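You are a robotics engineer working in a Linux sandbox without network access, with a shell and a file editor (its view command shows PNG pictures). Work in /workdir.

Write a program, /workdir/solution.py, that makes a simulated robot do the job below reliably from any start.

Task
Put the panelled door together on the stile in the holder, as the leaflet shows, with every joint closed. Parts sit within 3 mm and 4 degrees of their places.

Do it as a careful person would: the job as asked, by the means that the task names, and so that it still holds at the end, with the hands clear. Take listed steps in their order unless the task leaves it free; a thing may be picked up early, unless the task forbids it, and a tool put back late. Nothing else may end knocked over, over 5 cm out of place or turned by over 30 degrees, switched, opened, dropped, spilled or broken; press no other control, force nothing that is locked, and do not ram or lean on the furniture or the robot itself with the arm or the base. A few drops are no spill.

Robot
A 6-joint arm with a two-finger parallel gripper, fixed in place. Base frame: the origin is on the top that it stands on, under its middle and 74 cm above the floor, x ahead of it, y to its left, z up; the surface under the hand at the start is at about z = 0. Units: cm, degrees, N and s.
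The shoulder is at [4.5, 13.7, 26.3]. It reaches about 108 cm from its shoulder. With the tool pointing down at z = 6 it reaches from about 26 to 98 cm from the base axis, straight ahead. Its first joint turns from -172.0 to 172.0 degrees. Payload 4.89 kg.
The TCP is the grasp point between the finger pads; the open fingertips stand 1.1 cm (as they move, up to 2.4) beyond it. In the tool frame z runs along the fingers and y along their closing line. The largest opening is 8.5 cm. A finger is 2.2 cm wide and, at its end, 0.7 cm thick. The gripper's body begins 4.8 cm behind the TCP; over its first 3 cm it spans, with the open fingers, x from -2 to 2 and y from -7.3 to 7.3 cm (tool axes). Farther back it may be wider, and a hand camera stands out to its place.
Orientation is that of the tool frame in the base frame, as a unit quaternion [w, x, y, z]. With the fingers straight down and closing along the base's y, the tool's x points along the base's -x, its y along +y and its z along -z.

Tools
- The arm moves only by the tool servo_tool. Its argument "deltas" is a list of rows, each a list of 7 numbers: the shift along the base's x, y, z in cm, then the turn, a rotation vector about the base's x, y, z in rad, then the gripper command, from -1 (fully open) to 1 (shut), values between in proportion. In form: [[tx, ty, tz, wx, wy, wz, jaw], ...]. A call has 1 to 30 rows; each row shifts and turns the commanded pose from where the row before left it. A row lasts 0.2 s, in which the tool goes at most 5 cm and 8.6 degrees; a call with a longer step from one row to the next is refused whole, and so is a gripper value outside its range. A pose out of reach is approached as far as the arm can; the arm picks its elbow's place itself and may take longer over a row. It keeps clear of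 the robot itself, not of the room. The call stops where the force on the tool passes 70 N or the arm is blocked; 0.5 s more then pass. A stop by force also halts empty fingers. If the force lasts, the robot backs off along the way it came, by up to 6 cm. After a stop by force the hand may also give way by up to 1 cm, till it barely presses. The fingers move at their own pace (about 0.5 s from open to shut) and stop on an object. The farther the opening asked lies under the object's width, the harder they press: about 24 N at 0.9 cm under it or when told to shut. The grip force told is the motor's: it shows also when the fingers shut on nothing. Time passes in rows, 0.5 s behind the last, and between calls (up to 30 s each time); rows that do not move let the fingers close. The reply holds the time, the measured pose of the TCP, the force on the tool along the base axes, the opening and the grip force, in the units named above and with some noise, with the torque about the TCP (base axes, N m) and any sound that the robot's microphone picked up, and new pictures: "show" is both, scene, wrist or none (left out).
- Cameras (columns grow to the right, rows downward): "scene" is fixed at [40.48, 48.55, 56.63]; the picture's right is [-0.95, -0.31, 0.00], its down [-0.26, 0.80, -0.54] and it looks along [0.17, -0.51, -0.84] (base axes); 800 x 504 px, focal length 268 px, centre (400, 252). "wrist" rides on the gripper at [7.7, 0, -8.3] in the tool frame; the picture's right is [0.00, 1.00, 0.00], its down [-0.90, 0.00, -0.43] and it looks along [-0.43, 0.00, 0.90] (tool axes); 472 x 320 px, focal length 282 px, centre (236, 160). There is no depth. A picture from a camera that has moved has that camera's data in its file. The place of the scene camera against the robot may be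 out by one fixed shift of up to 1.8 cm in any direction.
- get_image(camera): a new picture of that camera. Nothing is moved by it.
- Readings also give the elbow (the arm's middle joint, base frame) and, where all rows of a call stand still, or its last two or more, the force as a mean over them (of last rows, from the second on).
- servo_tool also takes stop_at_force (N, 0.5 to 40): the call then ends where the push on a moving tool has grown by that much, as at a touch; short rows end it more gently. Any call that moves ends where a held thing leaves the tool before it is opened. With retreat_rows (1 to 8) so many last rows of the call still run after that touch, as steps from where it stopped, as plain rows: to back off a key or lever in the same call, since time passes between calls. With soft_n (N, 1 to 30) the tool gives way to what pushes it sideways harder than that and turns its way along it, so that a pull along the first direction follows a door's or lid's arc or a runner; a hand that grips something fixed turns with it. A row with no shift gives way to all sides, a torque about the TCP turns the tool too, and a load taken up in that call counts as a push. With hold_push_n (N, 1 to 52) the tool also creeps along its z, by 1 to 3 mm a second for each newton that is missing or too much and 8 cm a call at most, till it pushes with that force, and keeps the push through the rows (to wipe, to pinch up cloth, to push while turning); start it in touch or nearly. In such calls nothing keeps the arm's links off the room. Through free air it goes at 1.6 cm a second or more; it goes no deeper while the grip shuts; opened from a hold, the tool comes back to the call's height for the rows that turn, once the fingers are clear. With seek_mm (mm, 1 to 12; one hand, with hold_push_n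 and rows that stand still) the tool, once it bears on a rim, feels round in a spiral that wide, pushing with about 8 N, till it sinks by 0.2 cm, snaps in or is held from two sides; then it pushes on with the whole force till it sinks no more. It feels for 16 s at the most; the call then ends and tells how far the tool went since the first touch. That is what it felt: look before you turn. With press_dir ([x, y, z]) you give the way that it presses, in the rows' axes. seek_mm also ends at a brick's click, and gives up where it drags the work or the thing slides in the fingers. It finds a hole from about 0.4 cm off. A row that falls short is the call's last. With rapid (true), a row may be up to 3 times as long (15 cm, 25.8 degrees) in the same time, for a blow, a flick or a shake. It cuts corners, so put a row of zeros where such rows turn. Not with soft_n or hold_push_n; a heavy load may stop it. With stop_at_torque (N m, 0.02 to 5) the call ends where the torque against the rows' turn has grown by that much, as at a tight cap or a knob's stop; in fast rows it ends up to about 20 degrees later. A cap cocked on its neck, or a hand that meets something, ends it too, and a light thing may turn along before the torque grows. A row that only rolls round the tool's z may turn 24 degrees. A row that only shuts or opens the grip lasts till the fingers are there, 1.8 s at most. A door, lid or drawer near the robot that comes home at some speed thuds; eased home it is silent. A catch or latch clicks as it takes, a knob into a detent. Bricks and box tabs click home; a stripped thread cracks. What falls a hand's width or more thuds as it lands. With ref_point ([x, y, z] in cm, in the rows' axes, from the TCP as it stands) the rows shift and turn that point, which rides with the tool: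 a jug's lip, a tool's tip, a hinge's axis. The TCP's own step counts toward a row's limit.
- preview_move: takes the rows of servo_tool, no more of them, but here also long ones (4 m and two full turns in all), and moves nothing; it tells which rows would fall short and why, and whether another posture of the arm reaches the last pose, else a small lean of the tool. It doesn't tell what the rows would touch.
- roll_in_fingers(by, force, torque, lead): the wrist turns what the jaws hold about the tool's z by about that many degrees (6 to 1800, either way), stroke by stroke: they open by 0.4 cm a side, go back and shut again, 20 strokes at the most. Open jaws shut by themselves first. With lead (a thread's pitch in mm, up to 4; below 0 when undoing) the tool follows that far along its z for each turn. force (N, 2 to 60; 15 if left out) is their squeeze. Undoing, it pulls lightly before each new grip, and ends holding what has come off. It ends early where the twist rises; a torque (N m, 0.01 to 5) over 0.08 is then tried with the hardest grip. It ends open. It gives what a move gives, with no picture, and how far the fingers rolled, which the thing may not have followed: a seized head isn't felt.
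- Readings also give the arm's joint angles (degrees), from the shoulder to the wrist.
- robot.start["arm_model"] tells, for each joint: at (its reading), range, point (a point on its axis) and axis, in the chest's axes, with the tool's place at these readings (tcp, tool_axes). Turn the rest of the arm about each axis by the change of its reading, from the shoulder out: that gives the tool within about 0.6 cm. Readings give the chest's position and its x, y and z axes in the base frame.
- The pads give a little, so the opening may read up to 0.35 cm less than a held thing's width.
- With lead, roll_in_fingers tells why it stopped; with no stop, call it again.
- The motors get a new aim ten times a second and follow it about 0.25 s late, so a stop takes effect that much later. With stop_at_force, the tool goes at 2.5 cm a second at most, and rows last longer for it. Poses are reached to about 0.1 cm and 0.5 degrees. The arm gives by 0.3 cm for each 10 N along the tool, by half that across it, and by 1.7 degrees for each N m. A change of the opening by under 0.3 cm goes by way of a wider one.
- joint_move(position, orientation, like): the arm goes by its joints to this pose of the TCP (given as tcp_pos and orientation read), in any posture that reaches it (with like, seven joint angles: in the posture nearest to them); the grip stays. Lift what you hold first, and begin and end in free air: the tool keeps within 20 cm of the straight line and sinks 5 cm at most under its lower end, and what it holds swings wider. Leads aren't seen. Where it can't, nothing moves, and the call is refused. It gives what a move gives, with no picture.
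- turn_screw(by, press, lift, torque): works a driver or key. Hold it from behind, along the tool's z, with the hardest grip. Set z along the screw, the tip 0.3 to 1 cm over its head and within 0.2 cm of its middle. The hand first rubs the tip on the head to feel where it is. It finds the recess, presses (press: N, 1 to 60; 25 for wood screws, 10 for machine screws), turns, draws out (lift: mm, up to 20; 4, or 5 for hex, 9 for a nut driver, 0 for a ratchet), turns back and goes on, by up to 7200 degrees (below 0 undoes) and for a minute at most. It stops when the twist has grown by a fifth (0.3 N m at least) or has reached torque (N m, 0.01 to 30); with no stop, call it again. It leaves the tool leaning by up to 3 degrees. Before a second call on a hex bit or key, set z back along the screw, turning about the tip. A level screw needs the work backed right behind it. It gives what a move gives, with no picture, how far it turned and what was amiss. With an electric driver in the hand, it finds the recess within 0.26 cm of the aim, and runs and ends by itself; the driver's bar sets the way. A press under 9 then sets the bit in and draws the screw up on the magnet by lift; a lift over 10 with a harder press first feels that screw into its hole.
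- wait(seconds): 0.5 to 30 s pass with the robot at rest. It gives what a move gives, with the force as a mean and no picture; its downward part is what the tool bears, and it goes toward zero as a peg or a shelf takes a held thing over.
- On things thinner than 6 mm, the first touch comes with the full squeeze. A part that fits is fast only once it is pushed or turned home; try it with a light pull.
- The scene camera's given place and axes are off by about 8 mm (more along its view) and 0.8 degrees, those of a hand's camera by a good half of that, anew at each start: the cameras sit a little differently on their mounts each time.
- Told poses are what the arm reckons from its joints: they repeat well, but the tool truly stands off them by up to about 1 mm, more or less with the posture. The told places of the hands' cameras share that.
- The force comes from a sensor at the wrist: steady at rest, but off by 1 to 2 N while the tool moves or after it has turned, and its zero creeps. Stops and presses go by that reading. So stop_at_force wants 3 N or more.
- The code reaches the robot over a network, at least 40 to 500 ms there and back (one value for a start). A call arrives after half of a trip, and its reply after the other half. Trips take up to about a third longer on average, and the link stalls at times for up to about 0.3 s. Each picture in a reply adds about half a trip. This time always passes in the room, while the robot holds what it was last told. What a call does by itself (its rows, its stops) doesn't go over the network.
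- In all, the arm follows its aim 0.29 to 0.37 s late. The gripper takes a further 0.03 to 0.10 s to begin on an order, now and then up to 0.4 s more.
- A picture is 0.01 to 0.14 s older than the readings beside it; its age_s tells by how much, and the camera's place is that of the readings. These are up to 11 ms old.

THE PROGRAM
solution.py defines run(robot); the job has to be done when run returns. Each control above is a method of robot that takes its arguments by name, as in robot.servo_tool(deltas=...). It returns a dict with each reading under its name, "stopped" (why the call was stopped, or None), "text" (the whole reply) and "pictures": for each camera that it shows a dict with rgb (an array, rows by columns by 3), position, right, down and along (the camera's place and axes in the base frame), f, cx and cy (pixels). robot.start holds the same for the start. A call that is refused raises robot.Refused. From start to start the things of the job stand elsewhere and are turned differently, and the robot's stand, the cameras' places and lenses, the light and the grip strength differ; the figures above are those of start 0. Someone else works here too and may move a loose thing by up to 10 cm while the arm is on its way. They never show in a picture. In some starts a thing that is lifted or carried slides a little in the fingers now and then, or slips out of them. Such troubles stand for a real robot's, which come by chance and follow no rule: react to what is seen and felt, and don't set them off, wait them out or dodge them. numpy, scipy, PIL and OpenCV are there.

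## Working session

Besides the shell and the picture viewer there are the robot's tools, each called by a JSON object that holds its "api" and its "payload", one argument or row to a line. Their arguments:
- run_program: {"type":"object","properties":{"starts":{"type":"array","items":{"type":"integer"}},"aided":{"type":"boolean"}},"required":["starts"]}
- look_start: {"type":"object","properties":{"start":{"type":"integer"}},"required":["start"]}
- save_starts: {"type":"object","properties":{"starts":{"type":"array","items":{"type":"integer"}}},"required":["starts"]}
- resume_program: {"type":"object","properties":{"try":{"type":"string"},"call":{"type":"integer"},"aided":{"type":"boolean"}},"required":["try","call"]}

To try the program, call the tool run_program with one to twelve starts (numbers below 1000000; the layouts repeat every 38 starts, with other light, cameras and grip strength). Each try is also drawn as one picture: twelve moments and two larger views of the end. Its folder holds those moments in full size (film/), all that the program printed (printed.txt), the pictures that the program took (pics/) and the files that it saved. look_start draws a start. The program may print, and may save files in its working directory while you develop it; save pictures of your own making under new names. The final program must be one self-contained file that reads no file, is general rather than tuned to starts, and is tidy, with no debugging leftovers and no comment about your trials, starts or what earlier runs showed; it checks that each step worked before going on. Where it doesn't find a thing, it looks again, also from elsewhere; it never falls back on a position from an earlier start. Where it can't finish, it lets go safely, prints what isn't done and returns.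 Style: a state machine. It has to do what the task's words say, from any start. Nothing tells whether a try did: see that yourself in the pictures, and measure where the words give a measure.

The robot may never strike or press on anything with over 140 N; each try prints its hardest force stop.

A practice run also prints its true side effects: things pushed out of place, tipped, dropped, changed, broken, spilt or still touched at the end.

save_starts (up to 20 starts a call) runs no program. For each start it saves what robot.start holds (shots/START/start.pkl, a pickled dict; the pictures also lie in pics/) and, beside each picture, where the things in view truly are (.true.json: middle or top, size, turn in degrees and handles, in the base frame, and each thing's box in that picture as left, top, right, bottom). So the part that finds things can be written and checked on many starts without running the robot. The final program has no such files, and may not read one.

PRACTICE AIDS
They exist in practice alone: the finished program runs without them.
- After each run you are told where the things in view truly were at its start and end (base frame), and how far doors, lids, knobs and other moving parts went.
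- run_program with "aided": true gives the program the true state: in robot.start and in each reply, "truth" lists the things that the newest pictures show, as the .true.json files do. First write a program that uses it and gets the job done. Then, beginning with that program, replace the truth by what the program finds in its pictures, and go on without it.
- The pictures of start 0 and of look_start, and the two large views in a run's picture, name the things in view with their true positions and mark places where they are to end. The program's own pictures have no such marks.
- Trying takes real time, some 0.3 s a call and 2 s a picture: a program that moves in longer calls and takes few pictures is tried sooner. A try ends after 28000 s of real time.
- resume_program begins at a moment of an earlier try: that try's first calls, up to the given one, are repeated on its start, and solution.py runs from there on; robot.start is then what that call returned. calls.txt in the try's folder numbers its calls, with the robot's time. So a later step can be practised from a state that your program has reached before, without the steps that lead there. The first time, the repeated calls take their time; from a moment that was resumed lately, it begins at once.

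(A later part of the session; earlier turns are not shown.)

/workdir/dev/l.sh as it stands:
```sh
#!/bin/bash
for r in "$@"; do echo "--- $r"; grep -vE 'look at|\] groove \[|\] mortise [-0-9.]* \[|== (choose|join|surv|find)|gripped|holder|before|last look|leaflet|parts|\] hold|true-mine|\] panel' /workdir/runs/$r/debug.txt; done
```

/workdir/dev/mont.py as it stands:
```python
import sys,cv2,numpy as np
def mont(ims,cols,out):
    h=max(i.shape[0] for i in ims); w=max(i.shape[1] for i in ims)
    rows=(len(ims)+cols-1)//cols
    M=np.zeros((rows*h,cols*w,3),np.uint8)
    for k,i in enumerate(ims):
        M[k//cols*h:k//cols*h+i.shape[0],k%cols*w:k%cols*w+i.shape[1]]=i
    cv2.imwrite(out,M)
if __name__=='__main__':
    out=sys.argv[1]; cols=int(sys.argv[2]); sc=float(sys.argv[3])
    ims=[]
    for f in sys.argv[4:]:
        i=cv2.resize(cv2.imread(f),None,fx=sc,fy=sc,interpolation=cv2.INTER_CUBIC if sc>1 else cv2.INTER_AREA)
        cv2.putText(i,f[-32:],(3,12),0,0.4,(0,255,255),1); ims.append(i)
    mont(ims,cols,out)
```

```bash
cd /workdir && cat src/c_kin.py src/g_bench.py; cat dev/rec.py
```

```text
# ---------------------------------------------------------------------------------------------
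# The arm's build, and paths that keep it clear
# ---------------------------------------------------------------------------------------------

FULL_GAP = 8.5
STRAIGHT_WRIST = 14
HAND_DOWN = np.diag([-1.0, 1.0, -1.0])
CAMERA_IN_TOOL = pose(axes_from([-0.43, 0, 0.903], EY), [7.7, 0, -8.25])
STAND = [box([0.5, -4, 5], [15, 18.5, 5]), box([4.5, 0, 18], [0, 0, 10.5], 9.2), box([-9.3, -17.5, 50], [0, 0, 50], 4.7)]


def fingertip(gap):
    """How far the fingertips stand beyond the TCP; they swing forward as they close."""
    return np.sqrt(5.75 ** 2 - (gap / 2 - 0.55) ** 2) - 3.3


def hand_spheres(gap):
    """Rows of (x, y, z, radius) in the tool frame that cover the hand and its camera."""
    tip, inner = fingertip(gap), gap / 2
    rows = [(0, 0, -10.5, 4.8), (0, 0, -15, 4.8), (0, 0, -19, 4.7), (0, 0, -23, 4.7), (0, 0, -27.5, 4.7),
            (8.3, 0, -9.5, 3.4), (5, 0, -11.5, 2.2), (-4.5, 0, -12, 2.3)]
    for side in (-1, 1):
        rows += [(x, side * (inner + 0.37), tip - back, 0.4) for x in (-0.7, 0.7) for back in (0.4, 1.2)]
        rows += [(x, side * (inner + 0.7), tip - back, 0.7) for x in (-0.4, 0.4) for back in (2.4, 3.4)]
        rows += [(0, side * (inner + 1.7), tip - 5.3, 1.8), (0, side * (inner / 2 + 3.6), tip - 8, 2.0),
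                 (0, side * 1.8, -7, 2.7)]
    return np.array(rows, float)


class Kinematics:
    """Closed-form kinematics of the six-joint arm with its elbow up; the fifth joint's sign is its posture."""

    def __init__(self, start):
        model = start["arm_model"]
        base, shoulder, _, elbow, wrist, _, flange = np.array(model["point"], float)
        across, link, along = (unit(model["axis"][i]) for i in (1, 5, 6))
        self.origin = base + start["chest position"]
        self.upper = np.linalg.norm(np.cross(elbow - shoulder, across))
        self.fore = np.linalg.norm(np.cross(wrist - elbow, across))
        self.link = np.dot(wrist - flange, link)
        centre = np.array(model["point"][5]) - self.link * link
        self.offset = np.dot(centre - base, across)
        self.hand = np.dot(np.array(model["tcp"]) - centre, along)
        self.low, self.high = np.delete(np.array(model["range"], float), 2, axis=0).T + [[1.2], [-1.2]]
        self.low[2] = 14

    def chain(self, joints):
        """For rows of joint angles: tool poses, shoulder axes, elbows, forearm ends and wrist centres."""
        q = np.atleast_2d(joints).T
        swing = rotation(UP, q[0])
        pitch = swing @ rotation(EY, q[1] + q[2] - q[3])
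        elbow = self.origin + swing @ rotation(EY, q[1]) @ UP * self.upper
        wrist = elbow + swing @ rotation(EY, q[1] + q[2]) @ UP * self.fore
        centre = wrist + swing @ EY * self.offset + pitch @ EX * self.link
        tools = np.tile(np.eye(4), (q.shape[1], 1, 1))
        tools[:, :3, :3] = pitch @ rotation(EX, 90 - q[4]) @ HAND_DOWN @ rotation(UP, q[5])
        tools[:, :3, 3] = centre + tools[:, :3, 2] * self.hand
        return tools, swing @ EY, elbow, wrist, centre

    def solve(self, tools, posture=1):
        """Rows of joint angles for tool poses; a pose out of reach gives NaN."""
        tools = np.asarray(tools).reshape(-1, 4, 4)
        axes = tools[:, :3, :3]
        centre = tools[:, :3, 3] - axes[:, :, 2] * self.hand - self.origin
        radius = np.maximum(np.hypot(centre[:, 0], centre[:, 1]), self.offset)
        first = np.arctan2(centre[:, 1], centre[:, 0]) - np.arcsin(self.offset / radius)
        swing = rotation(UP, np.degrees(first))
        along = np.einsum("nji,nj->ni", swing, axes[:, :, 2])
        fifth = posture * np.arccos(np.clip(along[:, 1], -1, 1))
        pitch = np.arctan2(-posture * along[:, 0], -posture * along[:, 2])
        out = np.sqrt(radius ** 2 - self.offset ** 2) - self.link * np.cos(pitch)
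        up = centre[:, 2] + self.link * np.sin(pitch)
        cosine = (out ** 2 + up ** 2 - self.upper ** 2 - self.fore ** 2) / (2 * self.upper * self.fore)
        third = np.arccos(np.clip(cosine, -1, 1))
        second = np.arctan2(out, up) - np.arctan2(self.fore * np.sin(third), self.upper + self.fore * np.cos(third))
        unrolled = swing @ rotation(EY, np.degrees(pitch)) @ rotation(EX, 90 - np.degrees(fifth)) @ HAND_DOWN
        roll = unrolled.transpose(0, 2, 1) @ axes
        sixth = np.arctan2(roll[:, 1, 0], roll[:, 0, 0])
        joints = np.degrees(np.c_[first, second, third, second + third - pitch, fifth, sixth])
        joints = (joints - self.low) % 360 + self.low
        joints[(joints > self.high).any(1) | (np.abs(joints[:, 4]) < STRAIGHT_WRIST)] = np.nan
        return joints


class Planner:
    """Clearances and joint paths for one opening of the hand, one load and one set of obstacles."""

    def __init__(self, kinematics, obstacles, gap, load=()):
        self.kinematics = kinematics
        self.obstacles = obstacles
        self.spheres = np.vstack([hand_spheres(gap)] + [part.spheres() for part in load])

    def clearance(self, joints):
        """The least distance from anything, for rows of joint angles; very low where they are NaN."""
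        joints = np.atleast_2d(joints)
        result = np.full(len(joints), -99.0)
        valid = ~np.isnan(joints[:, 0])
        if not valid.any():
            return result
        tools, across, elbow, wrist, centre = self.kinematics.chain(joints[valid])
        origin, offset = self.kinematics.origin, across * self.kinematics.offset
        hand = np.einsum("nij,kj->nki", tools[:, :3, :3], self.spheres[:, :3]) + tools[:, None, :3, 3]
        link = centre - wrist - offset
        knuckles = np.stack([wrist + offset * t for t in (-0.17, 0.15, 0.55)]
                            + [wrist + offset + link * t for t in (-0.23, 0.15, 0.55)], 1)
        forearm = np.stack([elbow + (wrist - elbow) * t for t in np.linspace(0, 0.88, 8)], 1)
        upper = np.stack([origin + offset + (elbow - origin) * t for t in np.linspace(0, 1, 9)], 1)
        ends = np.concatenate([hand, knuckles], 1)
        end_radii = np.r_[self.spheres[:, 3], np.full(6, 4.7)]
        points = np.concatenate([ends, forearm, upper[:, 3:]], 1)
        radii = np.r_[end_radii, 8, np.full(7, 5.0), np.full(6, 7.5)]
        gaps = [(thing.distance(points) - radii).min(1) for thing in self.obstacles]
        gaps += [(thing.distance(ends) - end_radii).min(1) for thing in STAND]
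        gaps.append((STAND[2].distance(np.concatenate([forearm, upper], 1)) - 7).min(1))
        for link, radius, count in ((upper, 8.9, ends.shape[1]), (forearm, 6.5, hand.shape[1])):
            apart = np.linalg.norm(ends[:, :count, None] - link[:, None], axis=-1).min(2)
            gaps.append((apart - end_radii[:count] - radius).min(1))
        gaps.append(np.einsum("ni,ni->n", centre - origin, np.cross(across, UP)) - 5)
        result[valid] = np.min(gaps, axis=0)
        return result

    def rate(self, tools, posture=1):
        """Joint angles and clearances for tool poses."""
        joints = self.kinematics.solve(tools, posture)
        return joints, self.clearance(joints)

    def rate_strokes(self, tools, strokes, posture=1):
        """Like rate, with the least clearance on straight moves from each pose; tries the other posture if need be."""
        joints, least = self.rate(tools, posture)
        strokes = [np.broadcast_to(stroke, (len(tools), 3)) for stroke in strokes]
        for stroke in strokes:
            before = joints
            for share in (0.2, 0.5, 1.0):
                moved = tools.copy()
                moved[:, :3, 3] += share * stroke
                after = self.kinematics.solve(moved, posture)
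                after[(least < -1) | (np.abs(after - before).max(1) > 45)] = np.nan
                before, least = after, np.minimum(least, self.clearance(after))
        tight = least < 0
        if posture > 0 and tight.any():
            joints[tight], least[tight] = self.rate_strokes(tools[tight], [stroke[tight] for stroke in strokes], -1)
        return joints, least

    def path(self, start, goal, margin=2.0):
        """Joint waypoints from start to goal, or None. Near its ends the path may be as tight as they are."""
        tight = np.minimum(self.clearance([start, goal]) - 0.3, margin)

        def free(a, b):
            joints = np.linspace(a, b, 3 + int(np.abs(b - a).max() / 2))
            needed = np.min([room + 0.04 * np.abs(joints - end).max(1) for room, end in zip(tight, (start, goal))], 0)
            return (self.clearance(joints) >= np.minimum(needed, margin)).all()

        def raised(end):
            tool = self.kinematics.chain(end)[0][0]
            lifts = self.kinematics.solve([shifted(tool, UP * height) for height in (6, 14, 24)], np.sign(end[4]))
            return [end] + [lift for lift in lifts if np.abs(lift - end).max() < 90 and free(end, lift)]

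        if free(start, goal):
            return [start, goal]
        pairs = list(itertools.product(raised(start), raised(goal)))
        random = np.random.default_rng(0)
        vias = start + (goal - start) * random.random((400, 6)) + random.normal(0, 20, (400, 6))
        vias = np.clip(vias, self.kinematics.low, self.kinematics.high)
        vias = vias[(self.clearance(vias) > margin) & (np.abs(vias[:, 4]) > STRAIGHT_WRIST)]
        routes = [[start, a, b, goal] for a, b in pairs]
        routes += [[start, a, via, b, goal] for via, (a, b) in zip(vias, itertools.cycle(pairs))]
        routes.sort(key=lambda route: travel(route[:-1], route[1:]).sum())
        for route in routes:
            if all(free(a, b) for a, b in zip(route[1:-2], route[2:-1])):
                return route
        return None


def strain(joints):
    """A cost for rows of joint angles: the unusual posture and wrist joints near their ends count."""
    fifth, sixth = np.abs(joints[:, 4:]).T
    return 6 * (joints[:, 4] < 0) + np.maximum(fifth - 155, 0) / 3 + np.maximum(sixth - 165, 0)


def travel(a, b):
    """A measure of the way between joint angles, in which the large joints count most."""
    return np.linalg.norm((np.asarray(b) - a) * [1, 1, 0.8, 0.5, 0.5, 0.25], axis=-1)


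# ---------------------------------------------------------------------------------------------
# What is known about the bench
# ---------------------------------------------------------------------------------------------

HALF_TURN = {name: pose(rotation(axis, 180)) for name, axis in zip("xyz", np.eye(3))}
SYMMETRIES = [np.eye(4), *HALF_TURN.values()]


@dataclass(eq=False)
class Part:
    """A rail's grooves are noted by side (+1 or -1 along its x); a stile is "read" once its frame is certain."""
    shape: Shape
    pose: np.ndarray
    grooves: dict = field(default_factory=dict)
    read: bool = False

    @property
    def place(self):
        return self.pose[:3, 3]

    @property
    def boxes(self):
        return self.shape.at(self.pose)

    @property
    def lies_flat(self):
        return abs(self.pose[2, 1]) > 0.7


class Bench:
    """The holder's frame has x along the holder and y toward the robot's side; the door's x points to the short panel."""

    def __init__(self):
        self.holder = self.door = self.leaflet = self.rack = None
        self.loose = []
        self.fitted = {}
        self.surveyed = False

    def set_holder(self, frame):
        facing_robot = np.dot(frame[:2, 1], frame[:2, 3]) < 0
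        self.holder = frame if facing_robot else frame @ HALF_TURN["z"]

    def point(self, *places):
        return apply(self.holder, places)

    def solids(self, without=None):
        """The boxes of everything that has been found on the bench."""
        boxes = HOLDER.at(self.holder)
        for part in [*self.loose, *self.fitted.values()]:
            boxes += part.boxes if part is not without else []
        if self.rack is not None:
            boxes.append(box([0, 0, 1.6], [6, 7.5, 1.6]).placed(self.rack))
        if self.leaflet is not None:
            boxes += [board.placed(self.leaflet) for board in LEAFLET]
        return boxes

    def obstacles(self, without=None):
        """What the arm keeps off: the bench, the things on it, and the unseen room behind them."""
        boxes = [box([0, 0, -50], [300, 300, 50])]
        if self.holder is None:
            return boxes
        unseen = [box([0, -88, 0], [300, 50, 300])]
        if self.leaflet is None:
            unseen.append(box([0, -28, 0], [70, 20, 27]))
        if not self.surveyed:
            unseen.append(box([0, 0, 0], [70, 40, 16]))
        return boxes + self.solids(without) + [space.placed(self.holder) for space in unseen]



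import pickle as _pk, time as _time
class _Rec:
    def __init__(s, robot):
        s._r = robot; s.start = robot.start; s.Refused = robot.Refused; s.log = []; s.n = 0; s.tag=''; s.trace=[]; s.job=None; s.truth=robot.start.get('truth'); s.last=robot.start
    def __getattr__(s, name):
        f = getattr(s._r, name)
        def call(**k):
            r = f(**k); s.n += 1; s.truth=r.get('truth'); h=s.job.hand if s.job else None
            for cam, pic in (r.get('pictures') or {}).items():
                s.log.append(dict(n=s.n, tag=s.tag, cam=cam, pic=pic, truth=r.get('truth'), last={a:b for a,b in s.last.items() if a!='pictures'},
                    **(dict(mount=h.mount,hold=h.hold.copy(),held=h.held and h.held.shape.name,holder=h.bench.holder,door=h.bench.door,part=s.job.part and s.job.part.pose.copy()) if h else {})))
            if 'tcp_pos' in r:
                s.last = {a: b for a, b in r.items() if a not in ('pictures', 'truth')}
                extra=[l.replace('the force on the tool changed by as much as was asked','force').split('; the commanded')[0] for l in r['text'].split('\n') if not l.startswith(('clock','tcp_pos','orientation','wrist_force','moment','finger_gap','gripper_force','joint','elbow','chest','mean force'))]
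                tr=''
                if h and h.held and s.truth:
                    T=pose(Rotation.from_quat(np.roll(r["orientation"],-1)).as_matrix(),r["tcp_pos"]); c=(T@h.hold)[:3,3]
                    t=min(s.truth,key=lambda t:np.linalg.norm(c-t['centre'])); tr=f"true-mine(tool)={((t['centre']-c)@T[:3,:3]).round(2).tolist()} y{t['yaw']} t{t['tilt']} z{t['foot_top_z']}"
                s.trace.append(f"{s.n} t={r.get('clock')} {name[:5]} {len(k.get('deltas',[]))} {[b for a,b in k.items() if a not in ('deltas','position','orientation','like')]} p={r['tcp_pos']} F={r.get('wrist_force')} M={r.get('moment')} g={r['finger_gap']}/{r['gripper_force']} {extra or ''} {tr}".replace(', ',','))
                if any('heard' in e or 'left' in e for e in extra): debug('EVENT',extra)
            else: s.trace.append(f"{s.n} {name} {k}")
            return r
        return call
    def save(s):
        _pk.dump(dict(start=s.start, log=s.log), open('log.pkl', 'wb')); open('trace.txt','w').write('\n'.join(s.trace)+'\n')
```

```bash
cd /workdir && cat src/e_vision.py src/f_find.py; cat dev/show.py; ls runs | tail -8
```

```text
# ---------------------------------------------------------------------------------------------
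# Pictures
# ---------------------------------------------------------------------------------------------

GAMMA = 2.2
ON_TABLE = np.eye(6)[[0, 1, 5]]


class View:
    """A picture, with the place from which it was taken."""

    def __init__(self, picture, mount=np.eye(4), screens=()):
        self.rgb = np.asarray(picture["rgb"], np.float32)
        self.told = pose(axes_from(picture["along"], np.asarray(picture["right"])), picture["position"])
        self.camera = self.told @ mount
        self.focal = picture["f"]
        self.centre = np.array([picture["cx"], picture["cy"]]) - 0.5
        self.screens = list(screens)

    @property
    def eye(self):
        return self.camera[:3, 3]

    def bare(self):
        """The same view with nothing counted as hidden by the fingers."""
        view = copy.copy(self)
        view.screens = []
        return view

    def project(self, points, camera=None):
        local = apply(inverse(self.camera if camera is None else camera), points)
        return self.centre + self.focal * local[..., :2] / np.maximum(local[..., 2:], 1e-3)

    def on_plane(self, pixels, height):
        """Where the rays through pixels meet a level plane."""
        flat = (np.asarray(pixels, float) - self.centre) / self.focal
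        rays = flat @ self.camera[:3, :2].T + self.camera[:3, 2]
        return self.eye + rays * (height - self.eye[2]) / np.minimum(rays[..., 2:], -1e-3)

    def frames(self, points, border=3):
        pixels = self.project(points)
        return ((pixels > border) & (pixels < np.array(self.rgb.shape[1::-1]) - 1 - border)).all(-1)

    def shows(self, points, screens=(), border=3):
        visible = self.frames(points, border)
        for screen in [*self.screens, *screens]:
            visible &= ~screen.hides(points, self.eye)
        return visible

    def at(self, pixels):
        """Colours at a 2-D array of pixel positions."""
        if not pixels.size:
            return np.zeros((*pixels.shape[:2], 3))
        return cv2.remap(self.rgb, pixels.astype(np.float32), None, cv2.INTER_LINEAR, borderMode=cv2.BORDER_REPLICATE)

    def colours(self, points):
        return self.at(self.project(points)[None])[0]


def lightness(colours):
    return np.log(colours[..., 0] + 12)


def is_wood(colours):
    red, green, blue = np.moveaxis(colours + 2, -1, 0)
    return (red > 1.25 * blue) & (red > green) & (green > 1.08 * blue)


def find_rectangles(view, half, height, around, radius, count=6, cell=0.3):
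    """Poses of light, wood-coloured level rectangles of a given size, the most distinct first."""
    span = np.arange(-radius - half[0], radius + half[0], cell)
    grid = np.stack(np.broadcast_arrays(around[0] + span, around[1] + span[:, None], height), -1)
    colours, shown = view.at(view.project(grid)), view.frames(grid)
    light = cv2.GaussianBlur(lightness(colours), (0, 0), 1.1)
    slope = np.dstack(np.gradient(light)[::-1]) * shown[..., None]
    slope /= np.maximum(np.linalg.norm(slope, axis=-1, keepdims=True), 0.06)
    layers = np.dstack([slope, is_wood(colours) & shown]).astype(np.float32)
    size, middle = (len(span), len(span)), (len(span) - 1) / 2
    long, short = (int(round(h / cell)) for h in half)
    best, best_angle = np.zeros(size, np.float32), np.zeros(size)
    for angle in np.arange(0, 180, 1.5 if half[0] > 10 else 4):
        warp = cv2.getRotationMatrix2D((middle, middle), angle, 1)
        sx, sy, wood = cv2.split(cv2.warpAffine(layers, warp, size))
        cos, sin, _ = heading(angle).astype(np.float32)
        ends = cv2.blur(cos * sx + sin * sy, (1, 2 * short - 1))
        flanks = cv2.blur(cos * sy - sin * sx, (2 * long - 1, 1))
        sides = np.array([np.roll(ends, long, 1), -np.roll(ends, -long, 1),
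                          np.roll(flanks, short, 0), -np.roll(flanks, -short, 0)])
        score = (0.7 * sides.mean(0) + 0.3 * sides.min(0)) * cv2.blur(wood, (2 * long - 1, 2 * short - 1))
        score = cv2.warpAffine(score, warp, size, flags=cv2.INTER_LINEAR | cv2.WARP_INVERSE_MAP)
        best_angle[score > best] = angle
        best = np.maximum(best, score)
    best[np.linalg.norm(grid[..., :2] - around[:2], axis=-1) > radius] = 0
    found = []
    while len(found) < count and best.max() > 0.25:
        row, column = np.unravel_index(best.argmax(), size)
        found.append((float(best[row, column]), pose(rotation(UP, best_angle[row, column]), grid[row, column])))
        cv2.circle(best, (int(column), int(row)), int(2.5 / cell), 0, -1)
    return found


class Match:
    """The visible edge points of a shape, and the steps in a picture within reach pixels across each of them.

    An edge of a "lit" shape is a step from light to dark on its upper faces; else it is any change of colour.
    """

    def __init__(self, view, shape, frame, reach, screens=(), lit=True):
        edges = shape.edges
        points, faces = apply(frame, edges["point"]), edges["facing"] @ frame[:3, :3].T
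        keep = ((unit(view.eye - points) * faces).sum(1) > 0.1) & view.shows(points, [*screens, *shape.at(frame)])
        if lit and shape.boxes:
            keep &= faces[:, 2] > 0.7
        self.view, self.edges, self.reach = view, edges[keep], reach
        points, faces, outward = points[keep], faces[keep], self.edges["outward"] @ frame[:3, :3].T
        self.pixels = view.project(points)
        tangents = unit(view.project(points + 0.02 * np.cross(faces, outward)) - self.pixels)
        self.normals = tangents[:, ::-1] * [1, -1]
        self.normals *= np.sign(((view.project(points + 0.02 * outward) - self.pixels) * self.normals).sum(1))[:, None]
        offsets = np.arange(-reach - 3, reach + 3.1, 0.5)
        across = self.pixels[:, None] + self.normals[:, None] * offsets[:, None]
        colours = np.mean([view.at(across + tangents[:, None] * t) for t in (-1.2, 0, 1.2)], 0) + 12
        contrast, drop = (-2 * gaussian_filter1d(tone, 1.5, axis=1, order=1) for tone in (np.log(colours), colours ** GAMMA))
        contrast, drop = (step[..., 0] if lit else np.abs(step).mean(-1) for step in (contrast, drop))
        self.strength = np.tanh(np.maximum(contrast, 0) / 0.15)
        peak = (drop >= np.roll(drop, 1, 1)) & (drop > np.roll(drop, -1, 1)) & (np.abs(offsets) <= reach)
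        merit = np.where(peak & (contrast > 0.035), np.minimum(contrast, 0.12) * (1 - 0.5 * np.abs(offsets) / reach), 0)
        best, rows = np.clip(merit.argmax(1), 1, len(offsets) - 2), np.arange(len(points))
        before, top, after = drop[rows, best - 1], drop[rows, best], drop[rows, best + 1]
        self.offsets = offsets[best] + 0.25 * (before - after) / np.minimum(before - 2 * top + after, -1e-9)
        self.found = merit.max(1) > 0

    def shifts(self, frame, camera=None):
        """By how many pixels the edge points move across their edges if the shape or the camera stands otherwise."""
        return ((self.view.project(apply(frame, self.edges["point"]), camera) - self.pixels) * self.normals).sum(1)

    def errors(self, frame, camera=None):
        return (self.shifts(frame, camera) - self.offsets)[self.found]


def vote(views, shape, frame, spans, screens=(), lit=True, reach=20):
    """The pose within +/- spans (three rows of shift and turn) at which a shape's edges meet the most contrast."""
    grid = np.array(list(itertools.product(np.linspace(-1, 1, 23), repeat=3)), np.float32)
    score = -0.5 * np.abs(grid).sum(1)
    for view in views:
        match = Match(view, shape, frame, reach, screens, lit)
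        rates = np.array([10 * match.shifts(stepped(frame, span / 10)) for span in spans], np.float32)
        columns = np.clip(2 * (grid @ rates + reach + 3) + 0.5, 0, match.strength.shape[1] - 1).astype(int)
        score += match.strength[np.arange(len(match.edges)), columns].sum(1)
    return stepped(frame, grid[score.argmax()] @ spans)


def fit(views, shape, frame, freedom=ON_TABLE, reaches=(6, 3, 2), screens=(), lit=True):
    """Moves a pose along the given freedoms till the shape's edges lie on those in the pictures.

    Returns the pose, the share of the visible edges that the pictures bear out, and how many sides were in view.
    """
    stiffness = 0.3 * np.linalg.norm(freedom * [1, 1, 1, 8, 8, 8], axis=1)
    for reach in reaches:
        matches = [Match(view, shape, frame, reach, screens, lit) for view in views]

        def errors(amounts):
            moved = stepped(frame, amounts @ freedom)
            return np.concatenate([match.errors(moved) for match in matches] + [amounts * stiffness])

        amounts = least_squares(errors, np.zeros(len(freedom)), loss="cauchy", f_scale=reach / 5, max_nfev=15).x
        frame = stepped(frame, amounts @ freedom)
    sides = np.concatenate([match.edges["side"] for match in matches])
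    borne_out = np.concatenate([m.edges["side"][m.found][np.abs(m.errors(frame)) < 1.1] for m in matches])
    shares = [(borne_out == side).sum() / count for side, count in enumerate(np.bincount(sides)) if count >= 3]
    return frame, float(np.mean(shares)) if shares else 0.0, len(shares)
# ---------------------------------------------------------------------------------------------
# Finding things in pictures
# ---------------------------------------------------------------------------------------------

FLAT = rotation(EX, 90)
LIES = {  # shape: (half size of the upper face, its height, the part's axes) for each way to lie
    RAIL: [((6, 2), 2, rotation(UP, 90) @ FLAT), ((6, 1), 4, rotation(EY, -90))],
    STILE: [((17.5, 2), 2, FLAT), ((17.5, 1), 4, rotation(EX, 180))],
}


def calibrate(views, tools, shape, frame):
    """How the wrist camera truly sits, and the holder's pose, from views of the holder and the open fingers."""
    mount = np.eye(4)
    for reach in (12, 6, 3, 2, 2):
        holder = [Match(view, shape, frame, reach) for view in views]
        fingers = [(Match(view.bare(), FINGERS, tool, reach), tool)
                   for view, tool in zip(views, tools) if reach < 6]

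        def errors(x):
            camera, moved = stepped(mount, x[:6]), stepped(frame, np.r_[x[6:9], 0, 0, x[9]])
            pairs = [(match, moved) for match in holder] + fingers
            return np.concatenate([m.errors(at, m.view.told @ camera) for m, at in pairs] + [x])

        x = least_squares(errors, np.zeros(10), loss="cauchy", f_scale=reach / 5, max_nfev=15).x
        mount, frame = stepped(mount, x[:6]), stepped(frame, np.r_[x[6:9], 0, 0, x[9]])
        for view in views:
            view.camera = view.told @ mount
    return mount, frame


def find_lying(view, shape, around, radius, screens=()):
    """Poses, with their support, of the parts of one shape that lie on the bench near a point."""
    found = []
    for half, height, axes in LIES[shape]:
        for score, top in find_rectangles(view, half, height, around, radius):
            if score > 0.42:
                frame, support, sides = fit([view], shape, top @ pose(axes, -UP * height / 2), screens=screens)
                if support > 0.8 and sides >= 4:
                    found.append((support, frame))
    return found


def best_overlap(views, stands_out, half, frames):
    """Of many poses of an upright rectangle, the one that covers just what stands out, and how well."""
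    corners = np.array([(x, 0, z) for x in np.linspace(-1, 1, 9) for z in np.linspace(-1, 1, 7)])
    rim = corners[np.abs(corners).max(1) == 1]
    frames = np.array(frames)
    score = np.zeros(len(frames))
    for view in views:
        mask = stands_out(cv2.GaussianBlur(view.rgb, (0, 0), 1))
        for grow, worth in ((-0.8, (-0.5, 1)), (1.0, (0, -0.6))):
            points = np.einsum("nij,kj->nki", frames[:, :3, :3], rim * (np.array(half) + grow)) + frames[:, None, :3, 3]
            column, row = np.clip(view.project(points).round(), 0, np.array(mask.shape[::-1]) - 1).astype(int).T
            score += (np.take(worth, mask[row, column]).T * view.shows(points)).mean(1) / len(views)
    return frames[score.argmax()], score.max()


def search_upright(views, stands_out, half, inner, start, spans):
    """Searches places and headings round a pose, in ever finer grids, for an upright rectangle."""
    score = 0
    for counts, steps in spans:
        grid = itertools.product(*(np.arange(-n, n + 1) * step for n, step in zip(counts, steps)))
        turns = {turn: rotation(UP, turn) for turn in np.arange(-counts[2], counts[2] + 1) * steps[2]}
        frames = [start @ pose(turns[turn], [x, y, 0]) @ inner for x, y, turn in grid]
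        best, score = best_overlap(views, stands_out, half, frames)
        start = best @ inverse(inner)
    return start, score


def is_walnut(rgb):
    red, green, _ = np.moveaxis((rgb + 4) / (np.median(rgb[::4, ::4], axis=(0, 1)) + 4), -1, 0)
    return (red > 1.26 * green) & (green < 1.0) & (red > 0.25)


def is_paper(rgb):
    red, _, blue = np.moveaxis((rgb + 4) / (np.percentile(rgb[::4, ::4], 40, axis=(0, 1)) + 4), -1, 0)
    return (blue > 1.45) & (blue > 0.85 * red)


def walnut_places(view, screens):
    """Points, at the height of a racked panel's middle, behind the walnut-coloured pixels of a picture."""
    mask = is_walnut(cv2.GaussianBlur(view.rgb, (0, 0), 1)).astype(np.uint8)
    mask = cv2.morphologyEx(mask, cv2.MORPH_OPEN, np.ones((5, 5), np.uint8))
    points = view.on_plane(np.argwhere(mask[::3, ::3])[:, ::-1] * 3, PANEL_IN_RACK)
    return points[view.shows(view.on_plane(view.project(points), 0), screens)]


def find_panel(views, shape, around):
    """The pose of a panel that stands near a pose on the bench, or None."""
    spans = [((8, 8, 6), (1.0, 1.0, 15)), ((4, 4, 4), (0.3, 0.3, 2))]
    raised = pose(place=PANEL_IN_RACK * UP)
    frame, score = search_upright(views, is_walnut, shape.boxes[0].half, raised, around, spans)
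    frame = vote(views, shape, frame @ raised, ON_TABLE * [1.2, 1.2, 0, 0, 0, 0.15], lit=False)
    frame, support, sides = fit(views, shape, frame, reaches=(2, 1.5), lit=False)
    debug("panel", shape.name, score, support, sides)
    return frame if score > 0.3 and support > 0.6 and sides >= 3 else None


def groove_depth(view, frame, outward, along, half_length):
    """How much darker the middle of a part's narrow face is than both its lips; grooves give over 0.2."""
    across = np.cross(outward, along)
    line = 2 * outward + np.outer(np.linspace(-half_length, half_length, 25), along)
    light = {offset: np.median(lightness(view.colours(apply(frame, line + offset * across))))
             for offset in (-0.65, -0.2, -0.1, 0, 0.1, 0.2, 0.65)}
    return min(light.pop(-0.65), light.pop(0.65)) - min(light.values())


def mortise_side(view, frame):
    """Above 0 if a stile's middle mortise shows as a dark patch at +x in its groove, below 0 if at -x."""
    eye = apply(inverse(frame), view.eye)

    def light(start, end):
        x = np.linspace(start, end, 12)
        x += (eye[0] - x) * GROOVE_DEPTH / (eye[2] - 2 + GROOVE_DEPTH)
        mouth = [(at, y * np.sign(eye[1]), 2) for at in x for y in (0, 0.1, 0.2)]
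        return lightness(view.colours(apply(frame, mouth))).mean()

    def darkness(x):
        return min(light(x - 2.3, x - 1.4) - light(x - 1, x), light(x + 1.4, x + 2.3) - light(x, x + 1))

    return darkness(MIDDLE_MORTISE) - darkness(-MIDDLE_MORTISE)


import sys,pickle,glob,cv2,numpy as np
sys.path.insert(0,'dev')
from mont import mont
# show.py out cols scale tagprefix runs...
out,cols,sc,tag=sys.argv[1],int(sys.argv[2]),float(sys.argv[3]),sys.argv[4]
ims=[]
for r in sys.argv[5:]:
    for e in pickle.load(open(r+'/log.pkl','rb'))['log']:
        if (tag[:1]=='#' and str(e['n']) in tag[1:].split(',')) or (tag[:1]!='#' and e['tag'].startswith(tag)):
            i=cv2.resize(np.ascontiguousarray(e['pic']['rgb'][...,::-1]),(int(472*sc),int(320*sc)),interpolation=cv2.INTER_CUBIC if sc>1 else cv2.INTER_AREA)
            cv2.putText(i,f"{r.split('start')[-1]} #{e['n']} {e['tag']}",(3,12),0,.4,(0,255,255),1); ims.append(i)
mont(ims,cols,out)
018_start1
018_start6
018_start7
018_start9
019_start1
020_start1
020_start7
021_start1
```

```bash
cd /workdir && ls runs/020_start1 runs/020_start1/film | head -40; dev/l.sh 020_start1 | head -60; tail -3 runs/020_start1/trace.txt | cut -c1-330
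```

```text
runs/020_start1:
calls.txt
debug.txt
film
film.png
log.pkl
pics
printed.txt
snap.pkl
solution.py
trace.txt

runs/020_start1/film:
00_0s.png
01_41s.png
02_66s.png
03_105s.png
04_149s.png
05_214s.png
06_277s.png
07_383s.png
08_531s.png
09_696s.png
10_774s.png
11_871s.png
--- 020_start1
[10] calibrated 4 [47.42,4.85,-0.1] 1.0 0.63 [-0.39,-0.06,0.46,0.01,-0.01,0.01]
[24] == take first stile 0.21 1.0 1.0 [0,0,-1.0]
[45] wiped 0.11 off [-0.49,0.02,2.31] [-0.14,4.15,0.29] true [-0.33,-0.03,2.4] 4
[47] wall 0 off [0.07,0.07,1.58] [-0.03,4.11,0.29] true [0.16,0.04,1.7] 4
[48] level 12.35 off [-0.04,0.07,0.39] [0.03,0.36,-0.01] true [0.02,0.04,0.5] 0
[49] sink -1.0 off [-0.01,0.08,-0.02] [-0.02,0.26,-0.01] true [0.16,0.04,0.1] 0
[51] sink -1.0 off [-0.01,0.08,-0.02] [-0.02,0.26,-0.01] true [0.16,0.04,0.1] 0
[67] == take middle rail 1.28 1.0 1.0 [0,-0.71,-0.71]
[88] sink 1.4 off [0.54,-0.58,2.14] [-0.4,-0.32,0.04] true [0.56,-0.51,2.1] 1
[97] rub 8 off [0.53,0.11,1.31] [-0.42,-0.27,-0.1] true [0.63,0.12,1.3] 0
[106] rub 7 off [-0.01,0.06,0.15] [-0.49,-0.37,0.06] true [0.07,0.12,0.1] 1
[108] sink -1.2 off [0.08,0.09,0.14] [-1.06,-0.32,0.06] true [0.07,0.12,0.1] 0
[111] == take end rail by the short panel 8.09 1.0 1.0 [0,0.87,-0.5]
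[133] sink 1.4 off [0.62,0.54,2.27] [0,0.27,-0.08] true [0.61,0.55,2.1] 180
[139] rub 5 off [0.56,0.17,1.49] [0.13,0.6,-0.06] true [0.61,0.13,1.3] 179
[148] rub 7 off [0.11,0.18,0.26] [0.01,0.23,-0.23] true [0.12,0.2,0.1] 180
[150] sink -1.2 off [0.09,0.22,0.23] [0.42,0.16,-0.07] true [0.12,0.2,0.1] 180
[153] == take end rail by the long panel 1.32 1.0 1.0 [0,0.71,-0.71]
[156] TROUBLE the rail is no longer where it was seen
[156] == recover end rail by the long panel
[167] == take end rail by the long panel 1.46 1.0 1.0 [0,0.71,-0.71]
[187] sink 1.4 off [-0.59,0.52,2.11] [0.04,-0.34,-0.14] true [-0.55,0.54,2.1] 0
[194] rub 6 off [-0.51,0.1,1.31] [0.36,-0.44,-0.23] true [-0.48,0.04,1.3] 0
[203] rub 7 off [-0.03,0.09,0.12] [0.22,-0.11,-0.2] true [0.02,0.11,0.1] 0
[205] sink -1.2 off [-0.01,0.1,0.12] [0.09,-0.05,-0.18] true [0.09,0.04,0.1] 0
[213] == take long panel 1.23 1.0 1.0 [0,0,-1.0]
[233] sink 14.0 off [0.09,0.07,13.96] [-0.12,0.13,-0.01] true [0.04,0.12,14.05] 0
[234] sink 12.2 off [0.08,0.12,12.17] [-0.12,0.13,-0.01] true [0.04,0.12,12.25] 0
[237] sink -0.88 off [0.07,0.08,-0.02] [-0.02,0.09,-0.01] true [0.11,0.05,0.15] 0
[239] sink -0.88 off [0.08,0.07,-0.02] [-0.02,0.09,-0.01] true [0.11,0.05,0.15] 0
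[247] == take short panel 8.32 -1.0 1.0 [0,0,-1.0]
[268] sink 14.0 off [-0.02,0,13.98] [-0.32,-0.19,0.1] true [-0.01,-0.01,14.05] 0
[269] sink 12.2 off [-0.01,-0.03,12.78] [-0.27,-0.08,0.1] true [-0.01,-0.01,12.85] 0
[274] sink 12.2 off [-0.01,0.03,12.78] [-0.32,-0.19,-0.99] true [-0.01,-0.01,12.85] 0
[279] sink 12.2 off [-0.02,-0.04,12.8] [-0.27,-0.08,1.02] true [-0.01,-0.01,12.95] 0
[284] sink 12.2 off [0,0.04,12.79] [-0.44,0.11,1.12] true [0.06,0.06,12.85] 0
[289] sink 12.2 off [-0.01,-0.05,12.74] [-0.45,-0.5,-0.98] true [-0.01,-0.01,12.85] 1
[294] sink 12.2 off [-0.02,0.08,12.12] [-0.3,-0.44,-0.01] true [-0.01,0.13,12.25] 1
[297] sink -0.88 off [0.03,0.09,0.0] [-0.27,-0.08,0.1] true [0.06,0.06,0.15] 0
[299] sink -0.88 off [-0.05,0.07,-0.01] [-0.17,-0.12,0.1] true [-0.08,0.06,0.15] 0
[307] == take closing stile 2.57 1.0 1.0 [0.26,0.97,0.0]
[328] sink 1.4 off [0.06,-0.02,2.03] [0.1,-0.15,0.08] true [0.1,-0.16,2.1] 180
[333] sink 1.4 off [-0.02,0.06,2.06] [0.35,-0.2,-0.34] true [-0.04,-0.02,2.1] 180
[338] sink 1.4 off [-0.04,-0.08,2.05] [-0.26,-0.13,0.08] true [-0.04,-0.16,2.1] 179
[343] sink 1.4 off [0.05,0.12,1.97] [0.32,0.56,-0.0] true [0.1,-0.02,2.0] 179
[348] sink 1.4 off [0.05,-0.04,2.05] [0.1,-0.15,-0.08] true [0.03,-0.23,2.1] 180
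[353] sink 1.4 off [-0.08,0.11,2.04] [0.03,-0.11,0.25] true [-0.04,-0.02,2.1] 180
[358] sink 1.4 off [-0.07,0.02,2.04] [0.35,-0.2,0.84] true [-0.11,-0.09,2.1] 180
[363] sink 1.4 off [-0.05,0.07,2.05] [0.35,-0.2,-0.34] true [-0.11,-0.09,2.1] 180
[368] sink 1.4 off [0.04,-0.12,2.03] [-0.08,-0.14,-0.0] true [0.03,-0.23,2.1] 180
[373] sink 1.4 off [-0.06,0.19,2.02] [0.2,-0.3,-0.51] true [-0.11,0.05,2.1] 180
[378] sink 1.4 off [-0.08,-0.2,2.06] [-0.26,-0.13,0.43] true [-0.11,-0.37,2.1] 179
[383] sink 1.4 off [0.01,0.21,2.0] [0.37,0.16,0.49] true [0.03,0.05,2.1] 180
[388] sink 1.4 off [-0.05,-0.17,2.02] [0.35,-0.2,-0.49] true [-0.04,-0.3,2.1] 180
[393] sink 1.4 off [-0.06,0.22,2.01] [0.13,-0.26,-0.18] true [-0.11,0.05,2.1] 180
[398] sink 1.4 off [-0.07,-0.08,2.04] [0.21,-0.12,0.84] true [-0.11,-0.23,2.1] 180
[403] sink 1.4 off [-0.05,0.08,2.05] [-0.12,-0.21,-0.59] true [-0.11,-0.09,2.1] 180
[408] sink 1.4 off [-0.08,-0.21,2.06] [0.57,-0.14,0.33] true [-0.11,-0.37,2.1] 180
[413] sink 1.4 off [0.01,0.25,2.03] [0.05,0.25,0.25] true [-0.04,0.12,2.1] 179
447 t=868.3 servo 2 [] p=[48.55,3.2,21.47] F=[0.6,-0.3,-2.2] M=[0.0,0.01,0.05] g=4.0/37.5  true-mine(tool)=[-0.03,-0.04,-0.18] y45.0 t179 z[19.3,23.8]
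448 t=870.3 servo 9 [8] p=[48.53,3.17,21.13] F=[0.4,0.1,0.7] M=[0.25,-0.12,0.05] g=4.0/37.8 ['stopped in row 7: force'] true-mine(tool)=[0.06,-0.07,-0.08] y45.0 t180 z[19.2,23.2]
449 t=871.3 servo 1 [] p=[48.58,3.16,21.49] F=[-0.4,0.2,-2.2] M=[0.03,0.01,-0.04] g=4.0/37.8  true-mine(tool)=[0.06,-0.01,-0.18] y45.0 t179 z[19.4,23.7]
```

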